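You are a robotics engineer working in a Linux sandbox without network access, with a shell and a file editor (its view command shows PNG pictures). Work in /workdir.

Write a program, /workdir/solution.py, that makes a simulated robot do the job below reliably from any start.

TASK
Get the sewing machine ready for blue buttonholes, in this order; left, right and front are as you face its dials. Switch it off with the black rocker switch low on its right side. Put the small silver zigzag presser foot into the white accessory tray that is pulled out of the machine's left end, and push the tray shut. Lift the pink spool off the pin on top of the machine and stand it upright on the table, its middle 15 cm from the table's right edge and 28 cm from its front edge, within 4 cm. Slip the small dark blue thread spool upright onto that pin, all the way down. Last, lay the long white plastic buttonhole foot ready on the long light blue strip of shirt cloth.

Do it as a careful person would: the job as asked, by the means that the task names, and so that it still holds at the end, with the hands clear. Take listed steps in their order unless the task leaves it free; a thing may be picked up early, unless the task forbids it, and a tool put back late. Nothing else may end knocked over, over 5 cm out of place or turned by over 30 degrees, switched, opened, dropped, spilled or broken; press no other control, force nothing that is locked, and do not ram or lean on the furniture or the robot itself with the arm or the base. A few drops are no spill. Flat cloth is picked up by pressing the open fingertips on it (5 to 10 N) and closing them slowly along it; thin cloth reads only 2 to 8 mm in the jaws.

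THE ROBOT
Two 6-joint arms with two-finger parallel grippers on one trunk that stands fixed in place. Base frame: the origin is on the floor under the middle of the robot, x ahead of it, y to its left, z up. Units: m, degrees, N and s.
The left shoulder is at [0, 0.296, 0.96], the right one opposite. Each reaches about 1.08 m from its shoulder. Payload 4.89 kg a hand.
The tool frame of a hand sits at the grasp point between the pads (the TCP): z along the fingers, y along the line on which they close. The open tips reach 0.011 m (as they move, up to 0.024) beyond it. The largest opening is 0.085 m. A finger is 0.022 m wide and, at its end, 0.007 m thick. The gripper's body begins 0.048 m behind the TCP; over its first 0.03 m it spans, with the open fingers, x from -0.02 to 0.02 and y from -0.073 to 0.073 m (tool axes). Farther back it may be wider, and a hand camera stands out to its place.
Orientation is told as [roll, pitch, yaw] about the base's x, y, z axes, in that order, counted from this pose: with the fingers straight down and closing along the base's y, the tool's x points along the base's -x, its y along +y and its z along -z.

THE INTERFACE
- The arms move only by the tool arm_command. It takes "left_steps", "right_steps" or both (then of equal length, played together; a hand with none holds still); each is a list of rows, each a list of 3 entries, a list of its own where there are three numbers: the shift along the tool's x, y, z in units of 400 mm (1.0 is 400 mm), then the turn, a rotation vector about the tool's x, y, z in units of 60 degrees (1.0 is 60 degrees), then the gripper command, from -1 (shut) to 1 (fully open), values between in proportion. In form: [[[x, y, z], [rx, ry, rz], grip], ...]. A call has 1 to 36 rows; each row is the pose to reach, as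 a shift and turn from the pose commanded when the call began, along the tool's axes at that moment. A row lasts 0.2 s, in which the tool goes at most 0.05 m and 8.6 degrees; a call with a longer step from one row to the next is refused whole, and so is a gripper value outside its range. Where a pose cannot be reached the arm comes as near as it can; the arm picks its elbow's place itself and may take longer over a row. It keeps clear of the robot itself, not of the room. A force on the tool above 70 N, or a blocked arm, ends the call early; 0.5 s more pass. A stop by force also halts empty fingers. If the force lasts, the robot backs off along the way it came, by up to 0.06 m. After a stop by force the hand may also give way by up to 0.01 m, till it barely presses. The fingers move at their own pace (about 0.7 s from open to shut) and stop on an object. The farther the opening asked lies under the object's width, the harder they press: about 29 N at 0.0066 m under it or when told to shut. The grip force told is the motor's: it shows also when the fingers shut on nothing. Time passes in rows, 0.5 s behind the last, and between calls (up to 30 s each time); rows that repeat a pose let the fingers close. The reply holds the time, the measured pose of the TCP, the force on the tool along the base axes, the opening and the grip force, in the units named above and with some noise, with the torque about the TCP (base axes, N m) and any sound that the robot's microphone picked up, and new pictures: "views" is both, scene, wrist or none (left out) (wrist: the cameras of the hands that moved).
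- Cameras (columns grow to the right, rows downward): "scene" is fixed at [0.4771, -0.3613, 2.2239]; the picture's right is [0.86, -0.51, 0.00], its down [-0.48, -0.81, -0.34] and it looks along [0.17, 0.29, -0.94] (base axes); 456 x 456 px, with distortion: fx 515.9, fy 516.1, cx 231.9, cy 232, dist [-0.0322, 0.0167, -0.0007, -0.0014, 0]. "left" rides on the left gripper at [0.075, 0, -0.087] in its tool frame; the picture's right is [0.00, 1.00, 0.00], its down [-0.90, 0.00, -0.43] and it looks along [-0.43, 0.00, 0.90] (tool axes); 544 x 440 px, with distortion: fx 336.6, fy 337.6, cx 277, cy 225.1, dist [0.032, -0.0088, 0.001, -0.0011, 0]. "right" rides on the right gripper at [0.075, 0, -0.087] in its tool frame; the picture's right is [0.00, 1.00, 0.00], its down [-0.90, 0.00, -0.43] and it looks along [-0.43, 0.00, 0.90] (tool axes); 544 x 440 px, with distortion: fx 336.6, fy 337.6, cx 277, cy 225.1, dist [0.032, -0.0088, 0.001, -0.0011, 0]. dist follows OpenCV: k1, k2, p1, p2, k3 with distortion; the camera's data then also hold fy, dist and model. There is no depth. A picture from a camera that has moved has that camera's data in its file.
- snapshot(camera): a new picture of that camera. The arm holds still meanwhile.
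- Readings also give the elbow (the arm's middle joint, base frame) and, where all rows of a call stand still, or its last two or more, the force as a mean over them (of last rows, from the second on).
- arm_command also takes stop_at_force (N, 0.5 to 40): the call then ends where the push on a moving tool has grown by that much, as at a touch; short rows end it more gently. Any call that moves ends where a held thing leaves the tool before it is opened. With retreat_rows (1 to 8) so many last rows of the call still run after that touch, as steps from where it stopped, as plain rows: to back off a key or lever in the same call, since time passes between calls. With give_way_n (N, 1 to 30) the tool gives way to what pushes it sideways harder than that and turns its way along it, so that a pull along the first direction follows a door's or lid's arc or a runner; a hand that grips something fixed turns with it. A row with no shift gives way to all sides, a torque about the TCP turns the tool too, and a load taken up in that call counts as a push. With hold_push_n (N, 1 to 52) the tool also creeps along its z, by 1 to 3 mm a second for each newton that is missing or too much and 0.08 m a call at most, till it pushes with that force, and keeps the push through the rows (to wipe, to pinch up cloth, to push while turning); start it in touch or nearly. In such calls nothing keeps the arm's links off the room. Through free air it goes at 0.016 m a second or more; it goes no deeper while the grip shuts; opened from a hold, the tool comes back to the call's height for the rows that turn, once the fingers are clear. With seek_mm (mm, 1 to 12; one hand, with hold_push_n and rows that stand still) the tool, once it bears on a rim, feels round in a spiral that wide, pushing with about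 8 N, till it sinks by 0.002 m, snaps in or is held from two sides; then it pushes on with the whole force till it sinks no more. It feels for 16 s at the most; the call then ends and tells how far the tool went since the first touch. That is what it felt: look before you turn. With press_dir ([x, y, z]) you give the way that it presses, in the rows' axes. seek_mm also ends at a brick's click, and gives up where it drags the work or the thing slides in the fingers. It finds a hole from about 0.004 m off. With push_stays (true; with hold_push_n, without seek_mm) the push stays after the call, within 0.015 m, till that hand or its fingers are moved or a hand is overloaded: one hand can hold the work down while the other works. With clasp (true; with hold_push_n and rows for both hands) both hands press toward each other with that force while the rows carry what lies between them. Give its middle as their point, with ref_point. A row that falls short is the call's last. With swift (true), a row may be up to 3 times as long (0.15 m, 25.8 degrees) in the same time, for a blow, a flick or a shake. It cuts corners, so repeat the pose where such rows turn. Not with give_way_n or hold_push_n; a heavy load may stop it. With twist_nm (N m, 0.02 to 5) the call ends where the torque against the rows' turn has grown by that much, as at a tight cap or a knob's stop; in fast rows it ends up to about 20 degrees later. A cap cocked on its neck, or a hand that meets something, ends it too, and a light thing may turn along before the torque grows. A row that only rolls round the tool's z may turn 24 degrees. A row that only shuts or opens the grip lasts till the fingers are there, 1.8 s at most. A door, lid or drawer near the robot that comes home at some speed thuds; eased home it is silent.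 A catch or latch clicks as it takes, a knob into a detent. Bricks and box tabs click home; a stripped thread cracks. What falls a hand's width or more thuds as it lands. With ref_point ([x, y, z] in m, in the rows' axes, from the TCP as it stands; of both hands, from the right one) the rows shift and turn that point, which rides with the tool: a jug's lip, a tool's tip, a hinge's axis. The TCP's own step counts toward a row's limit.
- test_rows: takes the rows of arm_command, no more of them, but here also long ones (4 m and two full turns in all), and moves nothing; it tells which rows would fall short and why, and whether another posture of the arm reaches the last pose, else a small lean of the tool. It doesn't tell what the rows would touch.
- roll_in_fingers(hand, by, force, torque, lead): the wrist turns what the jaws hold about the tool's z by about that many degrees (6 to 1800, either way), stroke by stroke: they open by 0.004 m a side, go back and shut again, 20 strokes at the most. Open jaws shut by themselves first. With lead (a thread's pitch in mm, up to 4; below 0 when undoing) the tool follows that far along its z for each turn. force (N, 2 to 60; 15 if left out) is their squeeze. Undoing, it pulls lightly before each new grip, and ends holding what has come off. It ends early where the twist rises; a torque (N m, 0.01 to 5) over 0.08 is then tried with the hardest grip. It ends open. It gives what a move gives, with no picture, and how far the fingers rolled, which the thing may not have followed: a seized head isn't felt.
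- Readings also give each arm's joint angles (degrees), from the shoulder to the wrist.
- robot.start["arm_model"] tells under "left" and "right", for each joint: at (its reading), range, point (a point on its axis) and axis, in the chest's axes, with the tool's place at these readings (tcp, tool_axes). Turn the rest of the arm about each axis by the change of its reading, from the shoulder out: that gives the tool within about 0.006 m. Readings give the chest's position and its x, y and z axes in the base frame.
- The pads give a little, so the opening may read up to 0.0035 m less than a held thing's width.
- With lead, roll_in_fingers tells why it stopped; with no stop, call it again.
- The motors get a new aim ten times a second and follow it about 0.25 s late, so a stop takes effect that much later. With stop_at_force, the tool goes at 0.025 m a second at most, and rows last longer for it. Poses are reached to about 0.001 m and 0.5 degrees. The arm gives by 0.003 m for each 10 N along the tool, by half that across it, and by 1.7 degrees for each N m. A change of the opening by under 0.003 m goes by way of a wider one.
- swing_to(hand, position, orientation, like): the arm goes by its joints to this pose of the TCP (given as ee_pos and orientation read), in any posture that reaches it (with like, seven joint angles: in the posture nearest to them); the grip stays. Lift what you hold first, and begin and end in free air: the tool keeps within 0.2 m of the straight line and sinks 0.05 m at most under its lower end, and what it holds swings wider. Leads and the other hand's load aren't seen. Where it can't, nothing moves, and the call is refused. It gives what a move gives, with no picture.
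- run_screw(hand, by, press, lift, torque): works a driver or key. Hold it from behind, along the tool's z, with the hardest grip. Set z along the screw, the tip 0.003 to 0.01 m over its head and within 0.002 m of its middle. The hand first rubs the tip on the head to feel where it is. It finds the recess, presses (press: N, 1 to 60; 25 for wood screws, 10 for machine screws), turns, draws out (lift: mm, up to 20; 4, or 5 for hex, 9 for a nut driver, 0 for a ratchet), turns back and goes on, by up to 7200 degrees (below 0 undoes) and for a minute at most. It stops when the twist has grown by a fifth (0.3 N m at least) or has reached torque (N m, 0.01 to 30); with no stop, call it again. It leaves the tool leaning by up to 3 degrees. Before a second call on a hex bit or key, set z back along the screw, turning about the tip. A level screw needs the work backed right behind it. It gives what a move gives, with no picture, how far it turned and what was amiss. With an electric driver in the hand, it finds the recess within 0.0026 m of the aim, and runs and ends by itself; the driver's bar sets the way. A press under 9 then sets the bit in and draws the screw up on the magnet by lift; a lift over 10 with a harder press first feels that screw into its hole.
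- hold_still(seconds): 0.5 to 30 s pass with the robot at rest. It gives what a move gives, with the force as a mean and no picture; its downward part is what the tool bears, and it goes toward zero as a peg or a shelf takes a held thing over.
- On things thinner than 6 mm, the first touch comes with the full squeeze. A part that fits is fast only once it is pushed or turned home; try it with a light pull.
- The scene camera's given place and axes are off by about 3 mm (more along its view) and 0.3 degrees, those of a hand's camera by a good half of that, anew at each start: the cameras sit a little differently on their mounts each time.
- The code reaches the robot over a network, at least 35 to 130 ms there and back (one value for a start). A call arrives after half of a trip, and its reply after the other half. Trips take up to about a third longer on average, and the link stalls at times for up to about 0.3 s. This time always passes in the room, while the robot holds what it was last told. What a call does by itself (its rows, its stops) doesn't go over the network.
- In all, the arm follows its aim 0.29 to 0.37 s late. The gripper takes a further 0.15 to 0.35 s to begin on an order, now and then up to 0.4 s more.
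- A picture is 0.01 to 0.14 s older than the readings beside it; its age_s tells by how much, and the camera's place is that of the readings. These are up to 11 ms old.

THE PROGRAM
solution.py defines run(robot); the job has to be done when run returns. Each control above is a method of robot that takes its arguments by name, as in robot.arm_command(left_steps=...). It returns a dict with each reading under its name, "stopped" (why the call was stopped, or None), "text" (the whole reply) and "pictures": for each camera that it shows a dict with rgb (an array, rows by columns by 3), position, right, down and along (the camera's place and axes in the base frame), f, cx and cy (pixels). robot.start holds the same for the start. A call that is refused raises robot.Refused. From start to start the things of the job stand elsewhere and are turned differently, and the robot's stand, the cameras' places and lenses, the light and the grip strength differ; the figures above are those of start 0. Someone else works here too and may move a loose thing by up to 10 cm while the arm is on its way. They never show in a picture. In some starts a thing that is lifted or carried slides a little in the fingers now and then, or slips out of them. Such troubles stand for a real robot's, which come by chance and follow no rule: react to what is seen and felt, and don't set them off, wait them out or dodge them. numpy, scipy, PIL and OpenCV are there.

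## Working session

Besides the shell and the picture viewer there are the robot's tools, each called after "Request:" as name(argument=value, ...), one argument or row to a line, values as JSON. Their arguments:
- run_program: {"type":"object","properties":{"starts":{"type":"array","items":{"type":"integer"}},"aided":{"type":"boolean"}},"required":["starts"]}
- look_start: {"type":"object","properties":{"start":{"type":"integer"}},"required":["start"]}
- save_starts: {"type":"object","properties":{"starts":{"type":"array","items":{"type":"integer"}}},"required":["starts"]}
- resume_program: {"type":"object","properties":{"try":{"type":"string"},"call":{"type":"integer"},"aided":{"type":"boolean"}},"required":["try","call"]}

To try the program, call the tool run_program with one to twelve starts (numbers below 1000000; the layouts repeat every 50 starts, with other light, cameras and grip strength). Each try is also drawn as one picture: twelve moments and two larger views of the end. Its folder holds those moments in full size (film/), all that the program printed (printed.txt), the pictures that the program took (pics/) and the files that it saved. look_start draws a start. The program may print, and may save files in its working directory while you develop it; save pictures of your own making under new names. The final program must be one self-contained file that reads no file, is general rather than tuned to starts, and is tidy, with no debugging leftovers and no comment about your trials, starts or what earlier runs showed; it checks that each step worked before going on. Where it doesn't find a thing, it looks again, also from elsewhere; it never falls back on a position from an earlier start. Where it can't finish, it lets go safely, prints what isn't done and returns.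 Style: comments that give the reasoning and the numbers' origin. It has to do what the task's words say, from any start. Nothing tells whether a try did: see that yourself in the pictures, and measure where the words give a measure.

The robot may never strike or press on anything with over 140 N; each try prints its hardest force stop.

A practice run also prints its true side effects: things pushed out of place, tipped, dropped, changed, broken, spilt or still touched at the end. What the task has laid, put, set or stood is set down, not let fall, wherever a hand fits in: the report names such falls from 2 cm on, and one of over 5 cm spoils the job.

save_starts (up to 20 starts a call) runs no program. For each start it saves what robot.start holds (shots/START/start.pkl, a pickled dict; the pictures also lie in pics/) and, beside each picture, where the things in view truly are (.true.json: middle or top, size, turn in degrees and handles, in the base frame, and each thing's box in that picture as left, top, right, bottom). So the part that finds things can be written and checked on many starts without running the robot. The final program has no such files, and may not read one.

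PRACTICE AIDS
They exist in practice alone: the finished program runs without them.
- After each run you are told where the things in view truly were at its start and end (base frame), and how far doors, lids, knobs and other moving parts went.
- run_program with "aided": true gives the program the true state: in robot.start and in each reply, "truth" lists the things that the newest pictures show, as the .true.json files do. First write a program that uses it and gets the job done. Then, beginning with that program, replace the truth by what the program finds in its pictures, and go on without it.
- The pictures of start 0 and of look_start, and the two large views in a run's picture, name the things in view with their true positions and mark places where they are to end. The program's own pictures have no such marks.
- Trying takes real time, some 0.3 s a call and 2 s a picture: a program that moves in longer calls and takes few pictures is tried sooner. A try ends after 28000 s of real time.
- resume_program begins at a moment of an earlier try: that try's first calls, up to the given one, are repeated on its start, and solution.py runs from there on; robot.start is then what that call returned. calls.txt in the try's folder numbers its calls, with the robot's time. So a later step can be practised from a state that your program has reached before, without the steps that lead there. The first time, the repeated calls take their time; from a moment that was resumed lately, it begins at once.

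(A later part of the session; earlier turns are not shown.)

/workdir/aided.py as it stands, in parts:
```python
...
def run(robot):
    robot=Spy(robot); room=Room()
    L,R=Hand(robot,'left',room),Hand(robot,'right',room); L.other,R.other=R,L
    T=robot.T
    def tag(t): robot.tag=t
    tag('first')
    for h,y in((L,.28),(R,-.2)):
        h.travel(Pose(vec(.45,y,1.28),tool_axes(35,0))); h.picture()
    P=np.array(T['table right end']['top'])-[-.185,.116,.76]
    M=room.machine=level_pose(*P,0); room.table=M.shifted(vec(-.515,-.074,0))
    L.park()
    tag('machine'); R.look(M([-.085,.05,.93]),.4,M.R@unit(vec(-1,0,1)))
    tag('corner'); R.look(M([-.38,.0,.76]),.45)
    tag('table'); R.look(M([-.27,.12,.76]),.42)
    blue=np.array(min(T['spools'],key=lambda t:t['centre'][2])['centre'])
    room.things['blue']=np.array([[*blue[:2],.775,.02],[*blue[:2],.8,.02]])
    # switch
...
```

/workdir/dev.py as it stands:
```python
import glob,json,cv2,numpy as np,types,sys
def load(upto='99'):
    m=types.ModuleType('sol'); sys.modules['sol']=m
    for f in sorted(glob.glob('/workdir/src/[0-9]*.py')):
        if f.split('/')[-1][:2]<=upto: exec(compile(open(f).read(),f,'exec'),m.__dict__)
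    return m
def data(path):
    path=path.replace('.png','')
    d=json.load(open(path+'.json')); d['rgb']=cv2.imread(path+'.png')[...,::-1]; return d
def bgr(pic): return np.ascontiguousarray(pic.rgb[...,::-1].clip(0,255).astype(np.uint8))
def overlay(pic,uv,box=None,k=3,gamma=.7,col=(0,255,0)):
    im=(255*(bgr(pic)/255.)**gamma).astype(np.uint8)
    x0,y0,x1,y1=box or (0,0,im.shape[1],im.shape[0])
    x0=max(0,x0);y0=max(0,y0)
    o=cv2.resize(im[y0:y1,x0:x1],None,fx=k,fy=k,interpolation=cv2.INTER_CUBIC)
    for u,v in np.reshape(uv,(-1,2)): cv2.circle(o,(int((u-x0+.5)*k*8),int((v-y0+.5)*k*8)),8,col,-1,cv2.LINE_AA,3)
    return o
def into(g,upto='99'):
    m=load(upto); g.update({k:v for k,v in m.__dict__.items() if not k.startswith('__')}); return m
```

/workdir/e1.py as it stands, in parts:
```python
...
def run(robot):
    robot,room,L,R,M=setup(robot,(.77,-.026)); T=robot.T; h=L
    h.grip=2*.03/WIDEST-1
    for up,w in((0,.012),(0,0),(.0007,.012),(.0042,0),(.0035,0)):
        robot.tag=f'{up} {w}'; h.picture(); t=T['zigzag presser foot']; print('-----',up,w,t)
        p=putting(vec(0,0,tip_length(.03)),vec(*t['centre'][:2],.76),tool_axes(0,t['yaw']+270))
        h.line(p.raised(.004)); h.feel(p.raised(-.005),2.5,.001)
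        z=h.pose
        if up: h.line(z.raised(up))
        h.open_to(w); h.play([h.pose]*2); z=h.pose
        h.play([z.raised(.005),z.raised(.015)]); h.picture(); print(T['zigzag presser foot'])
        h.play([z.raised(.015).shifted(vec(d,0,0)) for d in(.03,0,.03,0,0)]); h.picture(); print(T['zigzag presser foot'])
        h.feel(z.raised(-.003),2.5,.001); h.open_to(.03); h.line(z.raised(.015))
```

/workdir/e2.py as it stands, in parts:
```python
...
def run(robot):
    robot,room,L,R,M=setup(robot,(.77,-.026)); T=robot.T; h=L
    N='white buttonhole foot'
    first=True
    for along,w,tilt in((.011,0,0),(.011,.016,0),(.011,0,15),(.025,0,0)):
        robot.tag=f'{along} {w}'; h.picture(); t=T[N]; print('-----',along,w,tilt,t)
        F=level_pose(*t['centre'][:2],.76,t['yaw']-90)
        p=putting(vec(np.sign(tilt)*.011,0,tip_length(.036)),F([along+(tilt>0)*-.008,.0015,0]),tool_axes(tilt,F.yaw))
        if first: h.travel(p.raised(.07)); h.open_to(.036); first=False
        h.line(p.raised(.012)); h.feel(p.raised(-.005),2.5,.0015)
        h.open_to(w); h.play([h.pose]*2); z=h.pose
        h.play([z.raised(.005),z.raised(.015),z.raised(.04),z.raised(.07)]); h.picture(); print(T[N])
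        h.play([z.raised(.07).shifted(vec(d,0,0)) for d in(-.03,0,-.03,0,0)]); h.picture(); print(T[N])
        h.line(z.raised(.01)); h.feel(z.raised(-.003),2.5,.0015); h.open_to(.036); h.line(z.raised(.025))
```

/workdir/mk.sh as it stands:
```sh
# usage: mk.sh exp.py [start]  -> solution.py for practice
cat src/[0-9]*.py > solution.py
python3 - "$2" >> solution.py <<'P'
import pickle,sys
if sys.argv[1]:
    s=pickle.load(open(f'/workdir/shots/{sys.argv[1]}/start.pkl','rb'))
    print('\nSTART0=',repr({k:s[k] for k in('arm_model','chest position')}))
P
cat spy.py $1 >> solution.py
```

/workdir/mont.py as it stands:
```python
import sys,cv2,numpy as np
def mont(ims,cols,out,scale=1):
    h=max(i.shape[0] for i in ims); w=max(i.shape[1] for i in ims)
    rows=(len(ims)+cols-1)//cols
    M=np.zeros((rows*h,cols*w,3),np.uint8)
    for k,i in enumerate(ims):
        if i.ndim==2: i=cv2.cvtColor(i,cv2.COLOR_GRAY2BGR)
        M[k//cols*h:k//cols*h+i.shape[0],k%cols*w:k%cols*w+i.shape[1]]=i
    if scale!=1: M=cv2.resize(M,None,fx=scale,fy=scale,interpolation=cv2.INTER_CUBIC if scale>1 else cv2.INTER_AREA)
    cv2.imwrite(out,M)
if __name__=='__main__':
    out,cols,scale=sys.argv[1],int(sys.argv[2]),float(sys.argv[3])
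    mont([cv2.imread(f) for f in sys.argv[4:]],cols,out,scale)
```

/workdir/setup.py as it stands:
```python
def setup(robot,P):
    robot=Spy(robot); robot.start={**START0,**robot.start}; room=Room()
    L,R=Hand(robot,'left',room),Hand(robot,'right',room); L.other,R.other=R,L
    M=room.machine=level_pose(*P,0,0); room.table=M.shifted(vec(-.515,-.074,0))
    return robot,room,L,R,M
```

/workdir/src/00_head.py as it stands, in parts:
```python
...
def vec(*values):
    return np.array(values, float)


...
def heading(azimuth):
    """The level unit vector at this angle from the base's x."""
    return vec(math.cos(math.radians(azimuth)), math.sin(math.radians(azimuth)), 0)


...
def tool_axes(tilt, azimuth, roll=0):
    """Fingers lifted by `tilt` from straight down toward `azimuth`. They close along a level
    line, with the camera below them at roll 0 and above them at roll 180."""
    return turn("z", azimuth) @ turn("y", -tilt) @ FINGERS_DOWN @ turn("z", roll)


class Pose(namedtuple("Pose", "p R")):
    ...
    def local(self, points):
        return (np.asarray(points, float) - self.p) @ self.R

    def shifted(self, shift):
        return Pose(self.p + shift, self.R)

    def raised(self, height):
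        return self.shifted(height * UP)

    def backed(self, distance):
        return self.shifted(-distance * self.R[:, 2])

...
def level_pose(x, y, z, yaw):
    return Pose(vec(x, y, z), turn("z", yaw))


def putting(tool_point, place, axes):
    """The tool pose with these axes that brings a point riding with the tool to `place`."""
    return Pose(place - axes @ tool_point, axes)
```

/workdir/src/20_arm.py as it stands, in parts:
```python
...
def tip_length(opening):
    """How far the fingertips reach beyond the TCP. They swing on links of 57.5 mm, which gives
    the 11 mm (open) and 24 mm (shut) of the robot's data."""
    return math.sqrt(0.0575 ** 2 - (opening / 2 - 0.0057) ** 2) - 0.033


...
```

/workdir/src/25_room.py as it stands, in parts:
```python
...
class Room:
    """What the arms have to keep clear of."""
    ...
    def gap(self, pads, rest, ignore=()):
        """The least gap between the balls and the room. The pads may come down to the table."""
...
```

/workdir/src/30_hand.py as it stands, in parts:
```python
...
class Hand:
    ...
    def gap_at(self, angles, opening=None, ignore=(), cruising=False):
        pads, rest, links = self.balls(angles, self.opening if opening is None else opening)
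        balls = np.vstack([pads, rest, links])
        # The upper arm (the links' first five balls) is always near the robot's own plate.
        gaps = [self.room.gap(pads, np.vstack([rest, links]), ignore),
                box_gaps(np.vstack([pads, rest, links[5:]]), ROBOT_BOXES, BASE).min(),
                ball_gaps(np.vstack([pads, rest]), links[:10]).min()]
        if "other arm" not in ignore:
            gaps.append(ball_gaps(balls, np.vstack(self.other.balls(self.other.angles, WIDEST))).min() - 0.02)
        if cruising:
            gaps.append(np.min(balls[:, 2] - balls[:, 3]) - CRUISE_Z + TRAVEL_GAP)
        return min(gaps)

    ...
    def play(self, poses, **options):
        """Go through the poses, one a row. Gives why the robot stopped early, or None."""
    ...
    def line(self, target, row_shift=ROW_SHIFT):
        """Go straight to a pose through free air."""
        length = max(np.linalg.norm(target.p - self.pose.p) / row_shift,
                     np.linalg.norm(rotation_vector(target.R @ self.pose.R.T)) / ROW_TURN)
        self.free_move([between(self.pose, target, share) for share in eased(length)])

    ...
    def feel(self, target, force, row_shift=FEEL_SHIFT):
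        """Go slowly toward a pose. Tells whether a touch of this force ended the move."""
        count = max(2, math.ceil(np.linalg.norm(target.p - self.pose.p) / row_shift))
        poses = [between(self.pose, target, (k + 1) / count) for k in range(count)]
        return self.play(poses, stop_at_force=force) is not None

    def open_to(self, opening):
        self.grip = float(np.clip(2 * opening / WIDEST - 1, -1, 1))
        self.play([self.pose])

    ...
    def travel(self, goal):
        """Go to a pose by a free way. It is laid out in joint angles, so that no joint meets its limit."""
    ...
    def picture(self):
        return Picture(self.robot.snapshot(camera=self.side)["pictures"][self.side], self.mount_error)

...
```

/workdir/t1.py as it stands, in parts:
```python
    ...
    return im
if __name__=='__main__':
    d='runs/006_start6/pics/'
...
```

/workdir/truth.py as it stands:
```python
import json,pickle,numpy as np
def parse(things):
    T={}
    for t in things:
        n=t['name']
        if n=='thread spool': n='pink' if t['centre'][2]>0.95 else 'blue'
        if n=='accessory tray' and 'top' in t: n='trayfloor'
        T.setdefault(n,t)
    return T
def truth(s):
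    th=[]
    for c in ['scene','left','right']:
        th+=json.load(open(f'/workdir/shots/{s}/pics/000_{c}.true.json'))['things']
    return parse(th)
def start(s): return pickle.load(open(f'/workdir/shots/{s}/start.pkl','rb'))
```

View /workdir/v/a.png

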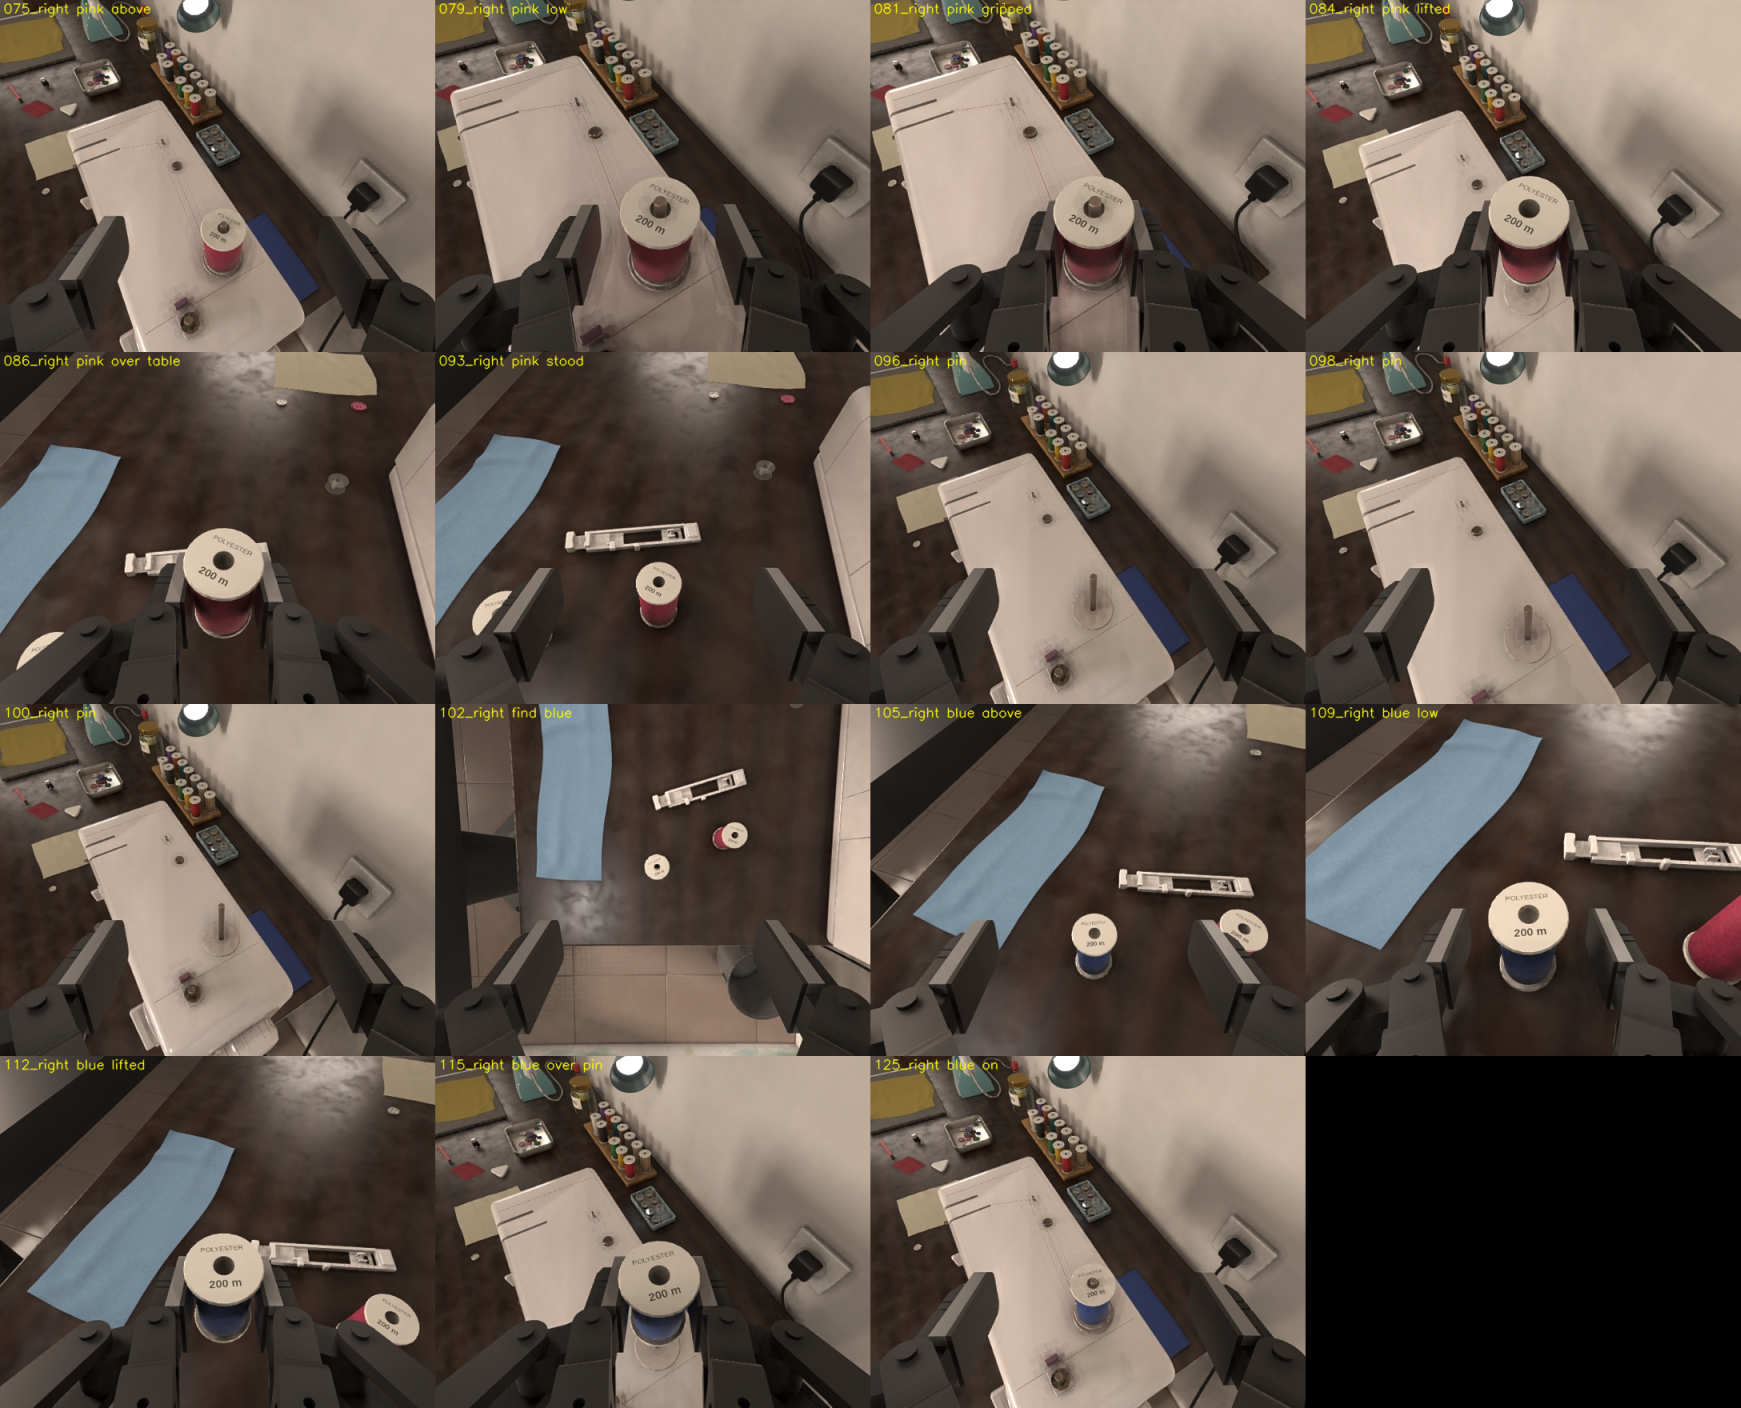

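```bash
cd /workdir && python3 mont.py v/a.png 8 .42 $(for s in $(seq 0 47); do echo shots/$s/pics/000_left.png; done); python3 mont.py v/b.png 8 .5 $(for s in $(seq 0 31); do echo shots/$s/pics/000_scene.png; done)
```

```text
(no output)
```

View /workdir/v/a.png

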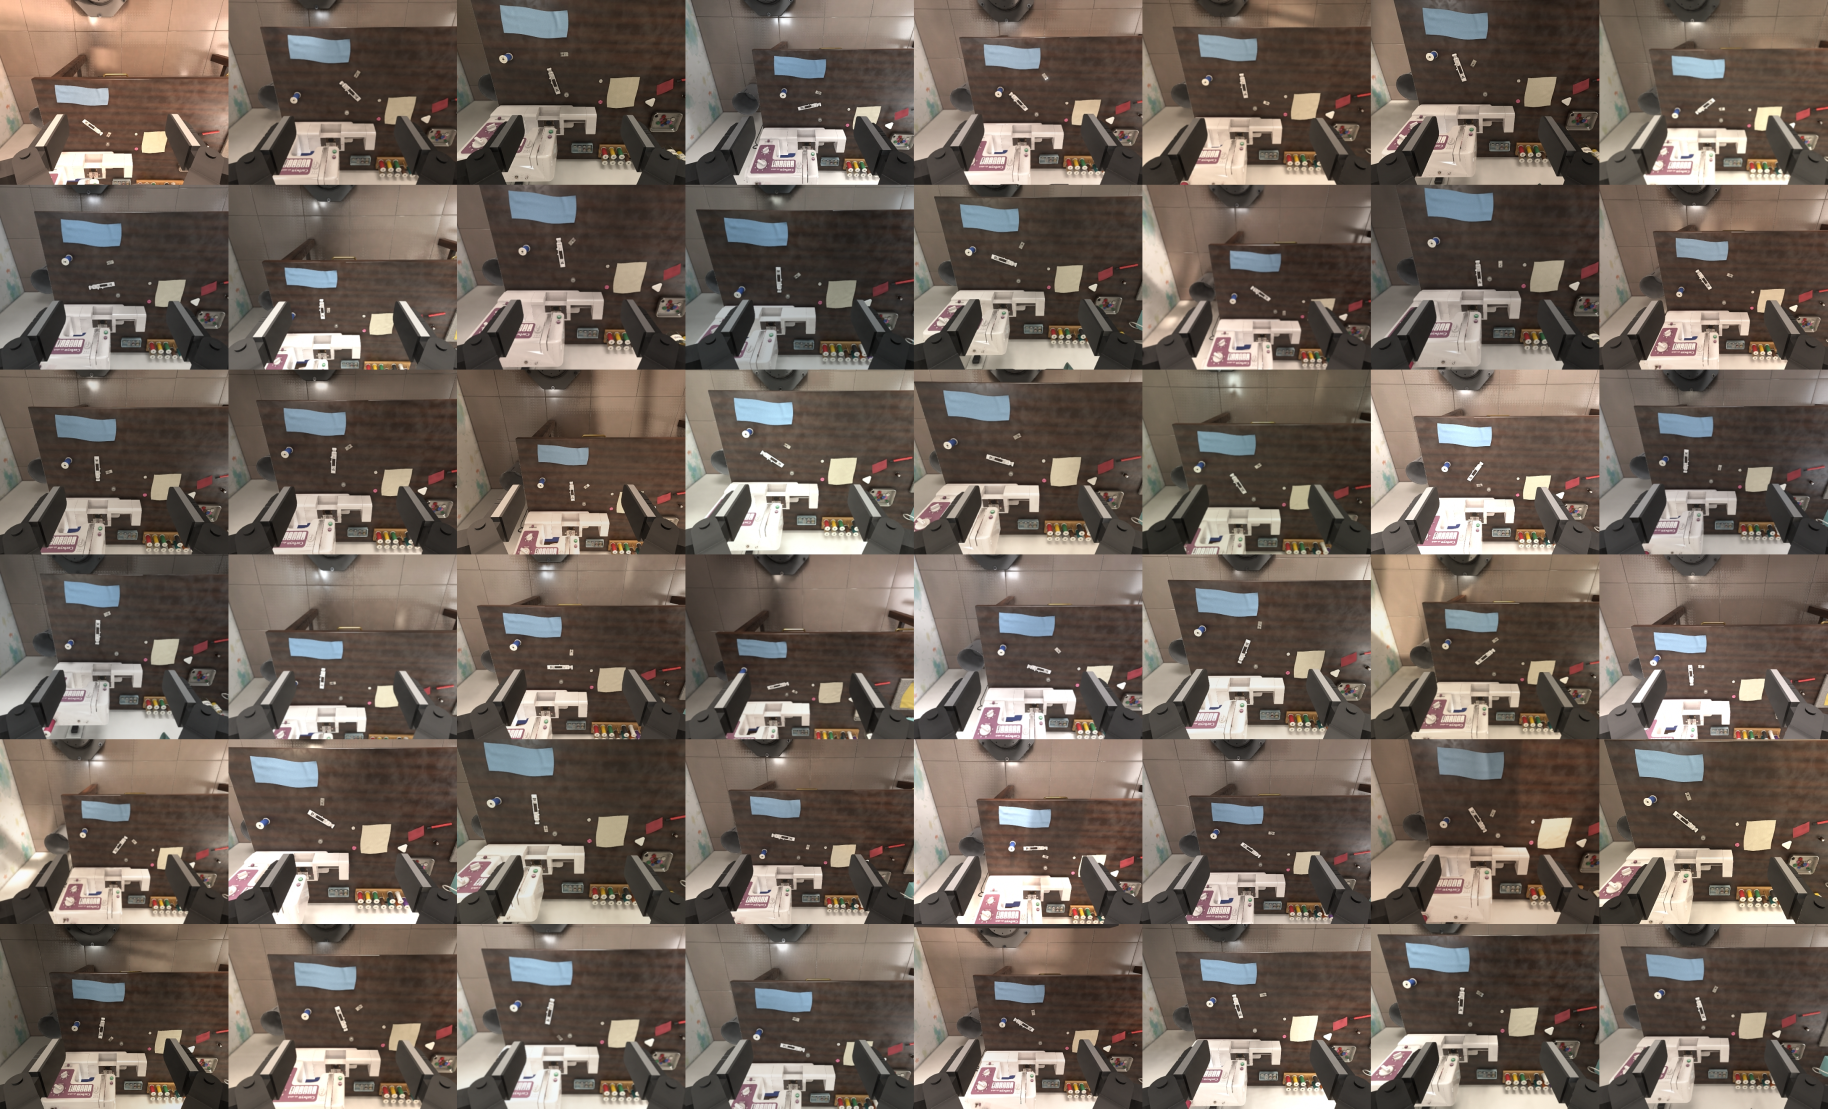

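View /workdir/v/b.png

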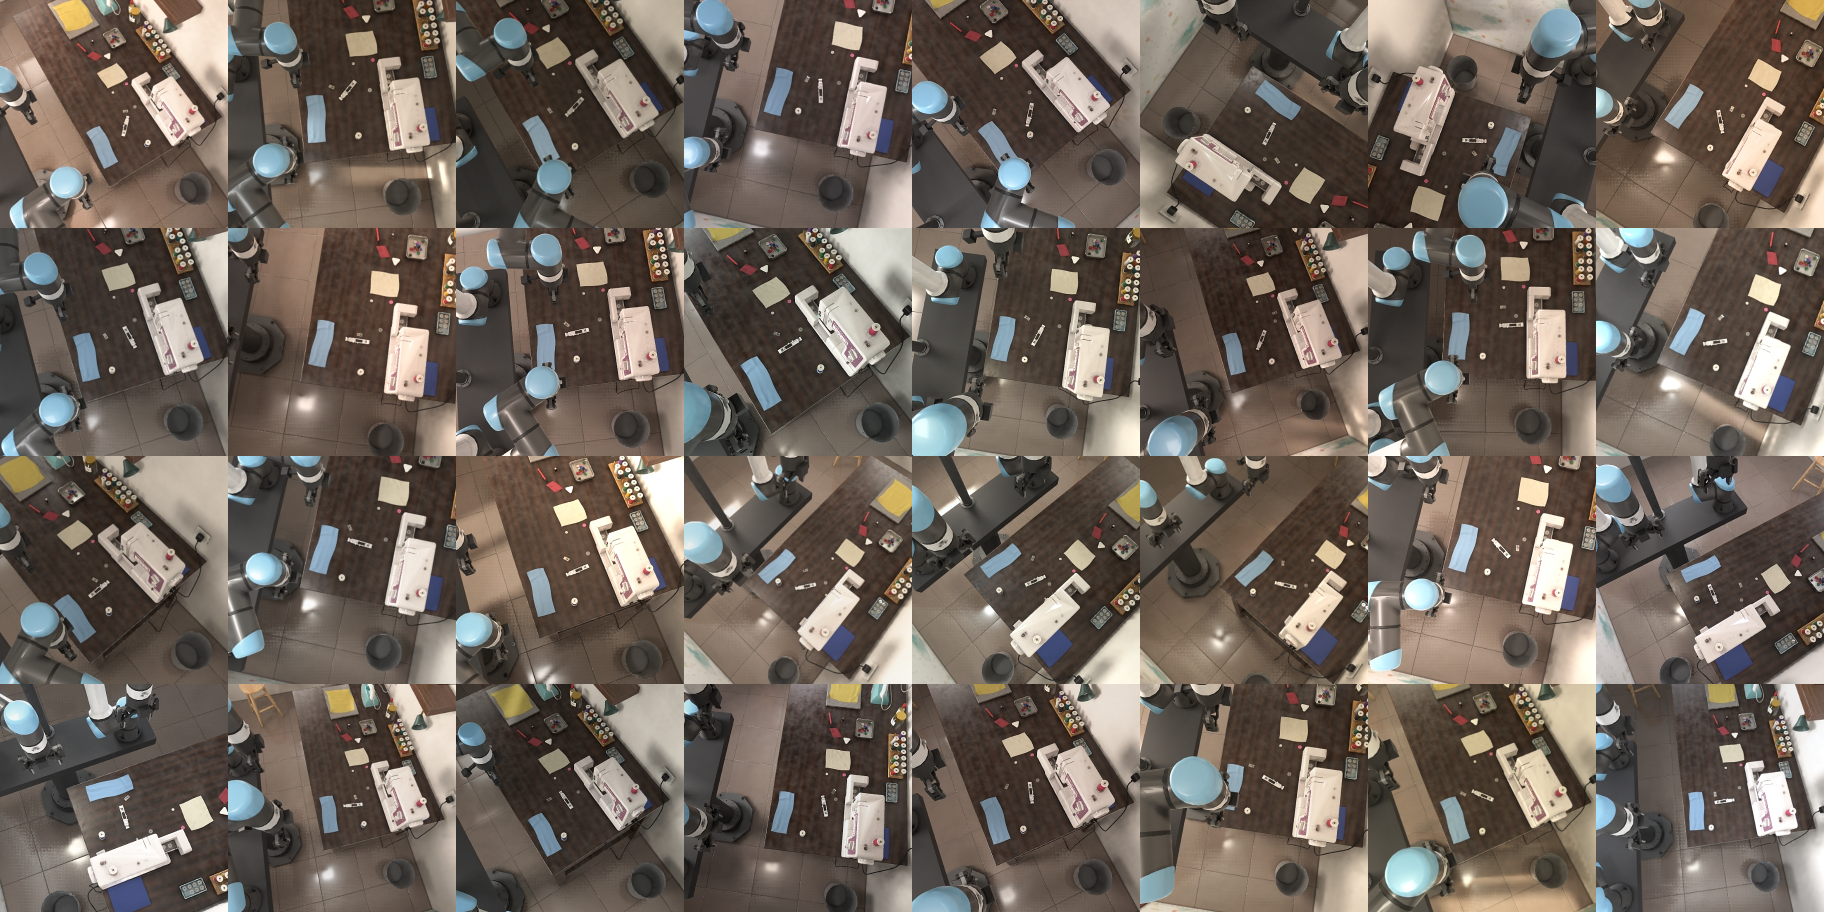

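```bash
cd /workdir && cat > t2.py <<'E'
from dev import *; into(globals(),'30')
from truth import *
class Fake:
    def __init__(s,st): s.start=st
def world(s):
    T=truth(s); rb=Fake(start(s)); room=Room()
    L,R=Hand(rb,'left',room),Hand(rb,'right',room); L.other,R.other=R,L
    P=np.array(T['table right end']['top'])-[-.185,.116,.76]
    M=room.machine=level_pose(*P,0); room.table=M.shifted(vec(-.515,-.074,0))
    return T,room,L,R,M
def fr(t): return level_pose(*t['centre'][:2],.76,t['yaw']-90)
if __name__=='__main__':
  for s in range(50):
    T,room,L,R,M=world(s)
    Z=fr(T['zigzag presser foot']); B=fr(T['white buttonhole foot'])
    bl=T['blue']['centre']
    room.things=dict(blue=np.array([[*bl[:2],z,.018] for z in(.77,.787,.804)]),bh=np.c_[B([[x,y,.003] for x in np.arange(-.068,.051,.008) for y in(-.005,.007)]),np.full(30,.006)])
    def g(h,F,al,k,w,ign):
        p=putting(vec(0,0,tip_length(w)),F([al,0,0]),tool_axes(0,F.yaw+k))
        return h.gap([p,p.raised(.07)],w+.012,('other arm',)+ign)*1000
    z=[g(L,Z,0,k,w,()) for k,w in((0,.016),(180,.016),(90,.031),(270,.031))]
    goal=room.table([.28,.15,0])
    room.things['blue']=np.array([[*goal[:2],z,.018] for z in(.77,.787,.804)])
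    b=[g(h,B,.011,k,.021,('bh',)) for h in(L,R) for k in(0,180)]
    print(s,M.p[:2].round(2),'zig',M.local(Z.p)[:2].round(3),round(Z.yaw),np.round(z).astype(int),'| bh',M.local(B.p)[:2].round(3),round(B.yaw),np.round(b).astype(int), '| blue-goal',round(np.linalg.norm(np.array(bl[:2])-goal[:2]),3))
E
python3 t2.py
```

```text
0 [ 1.02 -0.18] zig [-0.208  0.258] -27 [ 9  8 25 25] | bh [-0.265  0.171] -134 [30 30 30 30] | blue-goal 0.064
1 [ 0.87 -0.03] zig [-0.338  0.295] -31 [39 39 34 34] | bh [-0.25   0.271] 43 [   39    39    39 -1000] | blue-goal 0.053
2 [0.82 0.02] zig [-0.325  0.245] -87 [   39    39    39 -1000] | bh [-0.199  0.197] 16 [ 23 -12  18 -12] | blue-goal 0.098
3 [0.92 0.12] zig [-0.309  0.235] 73 [32 32 37 37] | bh [-0.228  0.181] -76 [   39    38 -1000 -1000] | blue-goal 0.085
4 [ 0.82 -0.03] zig [-0.351  0.287] 37 [39 39 39 39] | bh [-0.21   0.164] 39 [   39    10    39 -1000] | blue-goal 0.05
5 [0.82 0.02] zig [-0.174  0.309] 69 [14 14  8 39] | bh [-0.257  0.198] 7 [39 36 39 36] | blue-goal 0.079
6 [ 0.77 -0.03] zig [-0.29   0.201] -29 [32 32 27 27] | bh [-0.26  0.14] 16 [3 3 3 3] | blue-goal 0.098
7 [ 0.87 -0.03] zig [-0.214  0.253] -86 [37 37 34 28] | bh [-0.236  0.172] 131 [39 39 39 39] | blue-goal 0.066
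8 [ 0.87 -0.03] zig [-0.315  0.214] -75 [39 39 39 39] | bh [-0.197  0.181] 99 [20 20 20 20] | blue-goal 0.109
9 [ 1.02 -0.18] zig [-0.248  0.212] -3 [ 0  0 10 10] | bh [-0.248  0.177] 0 [34 26 34 26] | blue-goal 0.061
10 [ 0.77 -0.03] zig [-0.317  0.247] 137 [21 21 14 14] | bh [-0.26   0.198] 6 [39 38 39 38] | blue-goal 0.057
11 [ 0.87 -0.13] zig [-0.252  0.299] -51 [39 39 39 39] | bh [-0.239  0.215] 179 [39 39 39 39] | blue-goal 0.067
12 [ 0.77 -0.03] zig [-0.326  0.272] 152 [39 39 39 39] | bh [-0.257  0.177] -110 [39 39 39 39] | blue-goal 0.078
13 [0.92 0.02] zig [-0.129  0.303] 3 [   16 -1000   -17   -17] | bh [-0.253  0.173] 51 [39 39 39 39] | blue-goal 0.052
14 [ 0.77 -0.03] zig [-0.212  0.298] 2 [   39 -1000    39    39] | bh [-0.159  0.201] 4 [-19 -41 -19 -41] | blue-goal 0.088
15 [ 0.87 -0.03] zig [-0.308  0.277] 68 [39 39 39 39] | bh [-0.275  0.147] 31 [   16    16    16 -1000] | blue-goal 0.055
16 [ 0.92 -0.08] zig [-0.238  0.229] -73 [24 24 10 10] | bh [-0.263  0.178] -180 [39 39 39 39] | blue-goal 0.068
17 [ 0.87 -0.03] zig [-0.334  0.275] 125 [34 34 22 22] | bh [-0.261  0.205] -5 [   39 -1000    39    39] | blue-goal 0.106
18 [ 0.97 -0.03] zig [-0.26   0.261] -48 [39 39 39 39] | bh [-0.218  0.182] 4 [39 -4 39 -4] | blue-goal 0.08
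19 [ 0.77 -0.13] zig [-0.288  0.233] -122 [39 39 39 39] | bh [-0.214  0.163] 53 [39 34 39 34] | blue-goal 0.121
20 [ 0.77 -0.23] zig [-0.323  0.287] 116 [39 39 39 39] | bh [-0.218  0.198] -108 [39 39 39 39] | blue-goal 0.087
21 [1.02 0.02] zig [-0.333  0.274] 126 [39 39 39 39] | bh [-0.227  0.18 ] 28 [   39    18 -1000 -1000] | blue-goal 0.123
22 [ 0.87 -0.08] zig [-0.169  0.2  ] 100 [ -9  -9 -22   3] | bh [-0.246  0.174] -35 [32 32 32 32] | blue-goal 0.066
23 [ 0.82 -0.08] zig [-0.224  0.297] -10 [   39 -1000    39    39] | bh [-0.27   0.127] 172 [21 21 21 21] | blue-goal 0.065
24 [0.77 0.07] zig [-0.354  0.205] 113 [35 35 20 20] | bh [-0.271  0.157] 175 [-1000    34    34    34] | blue-goal 0.067
25 [ 1.02 -0.18] zig [-0.242  0.21 ] -84 [28 28 13 13] | bh [-0.263  0.156] -8 [15 15 15 15] | blue-goal 0.062
26 [ 0.97 -0.13] zig [-0.31   0.305] 177 [-1000    39    37    37] | bh [-0.232  0.239] -90 [39 39 39 39] | blue-goal 0.127
27 [ 1.02 -0.18] zig [-0.161  0.298] 60 [ 6  6  8 25] | bh [-0.206  0.194] -75 [26 26 26 26] | blue-goal 0.092
28 [0.92 0.12] zig [-0.314  0.288] 45 [39 39 39 39] | bh [-0.204  0.209] 72 [   24    24 -1000 -1000] | blue-goal 0.106
29 [ 0.82 -0.18] zig [-0.349  0.269] -8 [39 39 39 39] | bh [-0.231  0.201] 158 [-1000    39    36    39] | blue-goal 0.111
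30 [ 0.87 -0.03] zig [-0.344  0.253] 128 [25 25 18 18] | bh [-0.246  0.193] -48 [39 39 39 39] | blue-goal 0.113
31 [ 0.97 -0.13] zig [-0.307  0.231] -95 [30 30 12 12] | bh [-0.263  0.178] -180 [39 39 39 39] | blue-goal 0.139
32 [0.92 0.12] zig [-0.264  0.294] -138 [30 30 15 15] | bh [-0.237  0.207] -33 [   39    30 -1000 -1000] | blue-goal 0.109
33 [ 0.87 -0.08] zig [-0.329  0.272] -7 [   38 -1000    27    27] | bh [-0.259  0.256] -123 [39 39 39 39] | blue-goal 0.056
34 [ 0.77 -0.13] zig [-0.166  0.211] -177 [-25  -1 -11 -11] | bh [-0.263  0.178] -180 [39 39 39 39] | blue-goal 0.076
35 [0.92 0.02] zig [-0.213  0.304] 167 [29 39 39 39] | bh [-0.272  0.178] 78 [39 39 39 39] | blue-goal 0.053
36 [0.92 0.02] zig [-0.216  0.248] 74 [22 22 12 27] | bh [-0.272  0.184] -88 [39 39 39 39] | blue-goal 0.062
37 [ 0.92 -0.08] zig [-0.338  0.306] 84 [   39    39 -1000    39] | bh [-0.245  0.193] -130 [39 39 39 39] | blue-goal 0.121
38 [0.77 0.17] zig [-0.249  0.226] -23 [38 38 30 30] | bh [-0.227  0.158] -149 [15 15 15 15] | blue-goal 0.056
39 [0.82 0.02] zig [-0.33   0.197] -163 [39 39 39 39] | bh [-0.228  0.173] -133 [36 36 36 36] | blue-goal 0.087
40 [ 0.87 -0.03] zig [-0.172  0.193] -40 [ 14 -20   7   7] | bh [-0.231  0.142] -10 [    1 -1000     1     1] | blue-goal 0.065
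41 [ 0.82 -0.08] zig [-0.307  0.282] 129 [39 39 39 39] | bh [-0.261  0.202] -161 [39 39 39 39] | blue-goal 0.057
42 [ 0.87 -0.08] zig [-0.13  0.2 ] 40 [-28 -28 -32 -23] | bh [-0.259  0.158] -14 [   16 -1000    16    16] | blue-goal 0.085
43 [ 0.92 -0.08] zig [-0.349  0.192] -106 [   39    39    39 -1000] | bh [-0.194  0.164] -104 [19 19 19 19] | blue-goal 0.077
44 [0.87 0.02] zig [-0.333  0.209] -170 [39 39 39 39] | bh [-0.254  0.165] 56 [39 39 39 39] | blue-goal 0.058
45 [0.82 0.02] zig [-0.337  0.292] 101 [   39    39 -1000    39] | bh [-0.268  0.168] 13 [31 31 31 31] | blue-goal 0.079
46 [0.82 0.02] zig [-0.296  0.301] 57 [39 39 37 37] | bh [-0.251  0.214] -8 [   39 -1000    39    30] | blue-goal 0.125
47 [ 0.77 -0.13] zig [-0.346  0.313] 153 [39 39 39 39] | bh [-0.236  0.243] 14 [39 39 39 39] | blue-goal 0.096
48 [ 0.82 -0.08] zig [-0.307  0.306] 124 [39 39 26 26] | bh [-0.242  0.222] 119 [39 39 39 39] | blue-goal 0.108
49 [ 0.77 -0.03] zig [-0.35   0.264] 51 [39 39 39 39] | bh [-0.237  0.193] -95 [39 36 39 36] | blue-goal 0.073
```

```bash
cd /workdir && cat setup.py > e3.py; cat >> e3.py <<'E'
def run(robot):
    robot,room,L,R,M=setup(robot,(.87,-.076)); T=robot.T; h=L
    N='zigzag presser foot'; t=T[N]; print(t)
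    c=vec(*t['centre'][:2],.766)
    tip=vec(.008,0,tip_length(0))
    p=putting(tip,c,tool_axes(20,0))
    h.travel(p.backed(.09)); robot.tag='pre'; h.picture(); h.open_to(0); h.line(p.raised(.01)); h.feel(p.raised(-.008),3,.001)
    z=h.pose.raised(-.001)
    h.play([z.shifted(vec(-.005*k,.004*k,0)) for k in range(16)]); h.line(h.pose.raised(.03)); h.open_to(.03); robot.tag='dragged'; h.picture(); print(T[N])
    for N,w,al,tilts in((N,.016,0,(5,10,15,10)),('white buttonhole foot',.021,.011,(15,10,15,-10))):
      first=True
      for tilt in tilts:
        robot.tag=f'{N} {tilt}'; h.picture(); t=T[N]; print('-----',tilt,t)
        if t['tilt']>20: break
        F=level_pose(*t['centre'][:2],.76,t['yaw']-90)
        az=F.yaw if math.cos(math.radians(F.yaw))>0 else F.yaw+180
        p=putting(vec(np.sign(tilt)*.011,0,tip_length(w+.014)),F([al,.0015*(al>0),0])-np.sign(tilt)*.008*heading(az),tool_axes(tilt,az))
        if first: h.line(h.pose.raised(.06)); h.travel(p.raised(.07)); h.open_to(w+.014); first=False
        h.line(p.raised(.012)); h.feel(p.raised(-.005),2.5,.0015)
        h.open_to(0); z=h.pose
        h.play([z.raised(.005),z.raised(.015)]); 
        h.play([z.raised(.015).shifted(vec(d,0,0)) for d in(-.02,0,-.02,0,0)]); h.picture(); print(T[N])
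        if h.opening>.003: h.feel(z.raised(-.003),2.5,.0015)
        h.open_to(w+.014); h.line(z.raised(.025))
E
bash mk.sh e3.py 42
```

```text
(no output)
```

Request:
run_program(
  starts=[42],
  aided=true,
)

```text
start 42: the program ran to its end; ended at 139 s after 95 calls; force stops 0; side effects: none; picture: runs/009_start42/film.png
truly, at the start (base frame, m): power switch middle [0.824, -0.149, 0.818], turned to 12.0 degrees (shut -12.0, open 12.0); zigzag presser foot middle [0.74, 0.124, 0.763], turned 130.0 degrees; accessory tray top [0.829, 0.212, 0.782], turned -90.0 degrees; accessory tray middle [0.821, 0.254, 0.812], slid to 0.1 (shut 0.0, open 0.1); thread spool middle [0.87, -0.076, 1.081], turned -59.0 degrees; table right end top [0.685, 0.04, 0.76], turned -90.0 degrees; thread spool middle [0.565, -0.049, 0.787], turned -112.0 degrees; spool pin top [0.87, -0.076, 1.054], turned -90.0 degrees; white buttonhole foot middle [0.611, 0.082, 0.764], turned 76.0 degrees; shirt placket strip middle [0.432, 0.065, 0.761]
truly, at the end (base frame, m): power switch middle [0.824, -0.149, 0.818], turned to 12.0 degrees (shut -12.0, open 12.0); zigzag presser foot middle [0.669, 0.183, 0.763], turned 131.0 degrees; accessory tray top [0.829, 0.212, 0.782], turned -90.0 degrees; accessory tray middle [0.821, 0.254, 0.812], slid to 0.1 (shut 0.0, open 0.1); thread spool middle [0.87, -0.076, 1.081], turned -59.0 degrees; table right end top [0.685, 0.04, 0.76], turned -90.0 degrees; thread spool middle [0.565, -0.049, 0.787], turned -112.0 degrees; spool pin top [0.87, -0.076, 1.054], turned -90.0 degrees; white buttonhole foot middle [0.61, 0.08, 0.764], turned 76.0 degrees; shirt placket strip middle [0.432, 0.065, 0.761]; buttonhole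 foot carriage middle [0.635, 0.075, 0.762], slid to 0.0 (shut 0.0, open 0.034); button guide plate middle [0.557, 0.094, 0.763], slid to 0.012 (shut 0.012, open 0.028); spare bobbin middle [0.725, 0.175, 0.766], turned -52.0 degrees; bobbin cover middle [0.823, 0.099, 0.847], turned -90.0 degrees; start and stop key middle [0.787, 0.125, 0.946], slid to -0.0 (shut 0.0, open 0.003); right table drawer middle [0.546, 0.22, 0.654], slid to 0.0 (shut 0.0, open 0.3)
truly, parts that move: power switch turns from -12 (shut) to 12 (open) degrees: 12 at the start, 12 to 12 on the way, 12 at the end; accessory tray slides from 0 (shut) to 100 (open) mm: 100 at the start, 100 to 100 on the way, 100 at the end; start and stop key slides from 0 (shut) to 3 (open) mm: -0 at the start, -0 to -0 on the way, -0 at the end; bobbin cover latch slides from 0 (shut) to 3 (open) mm: -0 at the start, -0 to -0 on the way, -0 at the end; reverse key slides from 0 (shut) to 3 (open) mm: -0 at the start, -0 to -0 on the way, -0 at the end; buttonhole foot carriage slides from 0 (shut) to 34 (open) mm: -0 at the start, -0 to 0.1 on the way, 0 at the end; bobbin cover spring slides from 0 (shut) to 3 (open) mm: 0.2 at the start, 0.2 to 0.2 on the way, 0.2 at the end; button guide plate slides from 12 (shut) to 28 (open) mm: 12 at the start, 12 to 12 on the way, 12 at the end
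 114.8 left 12 {'stop_at_force': 2.5} [0.6173, 0.0791, 0.7852] [0.0, -14.8, -13.8] F [0.4, -0.3, 0.6] w 0.0347 0.3 stopped in row 12 (left hand): the force on the tool changed by as muc []
  79 116.0 left 1 {} [0.6172, 0.0792, 0.7863] [0.0, -14.8, -13.8] F [-0.7, 0.0, 2.4] w 0.0208 23.7  []
  80 117.0 left 2 {} [0.617, 0.0793, 0.8006] [0.0, -14.8, -13.8] F [-0.1, -0.2, -0.2] w 0.0208 23.6  []
  81 118.7 left 5 {} [0.6187, 0.0778, 0.8001] [0.0, -15.0, -13.9] F [0.2, -0.4, -0.4] w 0.0208 23.5  []
  82 snapshot left white buttonhole foot 15
{'name': 'white buttonhole foot', 'centre': [0.611, 0.078, 0.779], 'size': [0.024, 0.107, 0.009], 'yaw': 76.0, 'tilt': 0, 'foot_top_z': [0.774, 0.783]}
  83 121.8 left 12 {'stop_at_force': 2.5} [0.6165, 0.0803, 0.7862] [0.0, -15.0, -13.8] F [-0.2, 0.5, 0.3] w 0.0208 23.9 stopped in row 12 (left hand): the force on the tool changed by as muc []
  84 123.1 left 1 {} [0.6165, 0.0803, 0.7862] [0.0, -15.0, -13.8] F [-0.4, -1.0, -0.2] w 0.0347 0.0  []
  85 124.1 left 2 {} [0.6171, 0.0799, 0.8116] [0.0, -15.0, -13.8] F [-0.2, 0.2, -0.4] w 0.0347 0.0  []
  86 snapshot left white buttonhole foot -10
----- -10 {'name': 'white buttonhole foot', 'centre': [0.609, 0.08, 0.764], 'size': [0.024, 0.107, 0.009], 'yaw': 76.0, 'tilt': 0, 'foot_top_z': [0.76, 0.769]}
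  87 126.2 left 6 {} [0.6213, 0.0774, 0.7966] [0.1, 10.3, -14.1] F [0.1, 0.8, -0.6] w 0.0347 0.1  []
  88 129.0 left 12 {'stop_at_force': 2.5} [0.6215, 0.0787, 0.7847] [0.1, 10.3, -14.1] F [0.8, -0.7, 0.8] w 0.0347 0.0 stopped in row 12 (left hand): the force on the tool changed by as muc []
  89 130.3 left 1 {} [0.6218, 0.0787, 0.7857] [0.1, 10.2, -14.1] F [-0.1, -0.1, 2.4] w 0.0205 24.0  []
  90 131.3 left 2 {} [0.6219, 0.0779, 0.7986] [0.1, 10.3, -14.1] F [0.3, -0.3, -0.4] w 0.0205 23.7  []
  91 132.9 left 5 {} [0.6207, 0.0795, 0.8022] [-0.1, 9.8, -14.1] F [-0.8, 0.2, -0.2] w 0.0205 24.0  []
  92 snapshot left white buttonhole foot -10
{'name': 'white buttonhole foot', 'centre': [0.608, 0.081, 0.781], 'size': [0.024, 0.107, 0.009], 'yaw': 76.0, 'tilt': 0, 'foot_top_z': [0.776, 0.786]}
  93 136.2 left 14 {'stop_at_force': 2.5} [0.6224, 0.0783, 0.7858] [0.1, 10.3, -14.1] F [-0.8, -0.4, -0.4] w 0.0205 23.9 stopped in row 13 (left hand): the force on the tool changed by as muc []
  94 137.5 left 1 {} [0.6224, 0.0783, 0.7858] [0.1, 10.3, -14.1] F [-0.4, -0.5, -0.4] w 0.0349 0.2  []
  95 138.5 left 2 {} [0.6212, 0.0784, 0.8111] [0.1, 10.2, -14.1] F [0.4, -0.2, 0.0] w 0.0349 0.1  []
```

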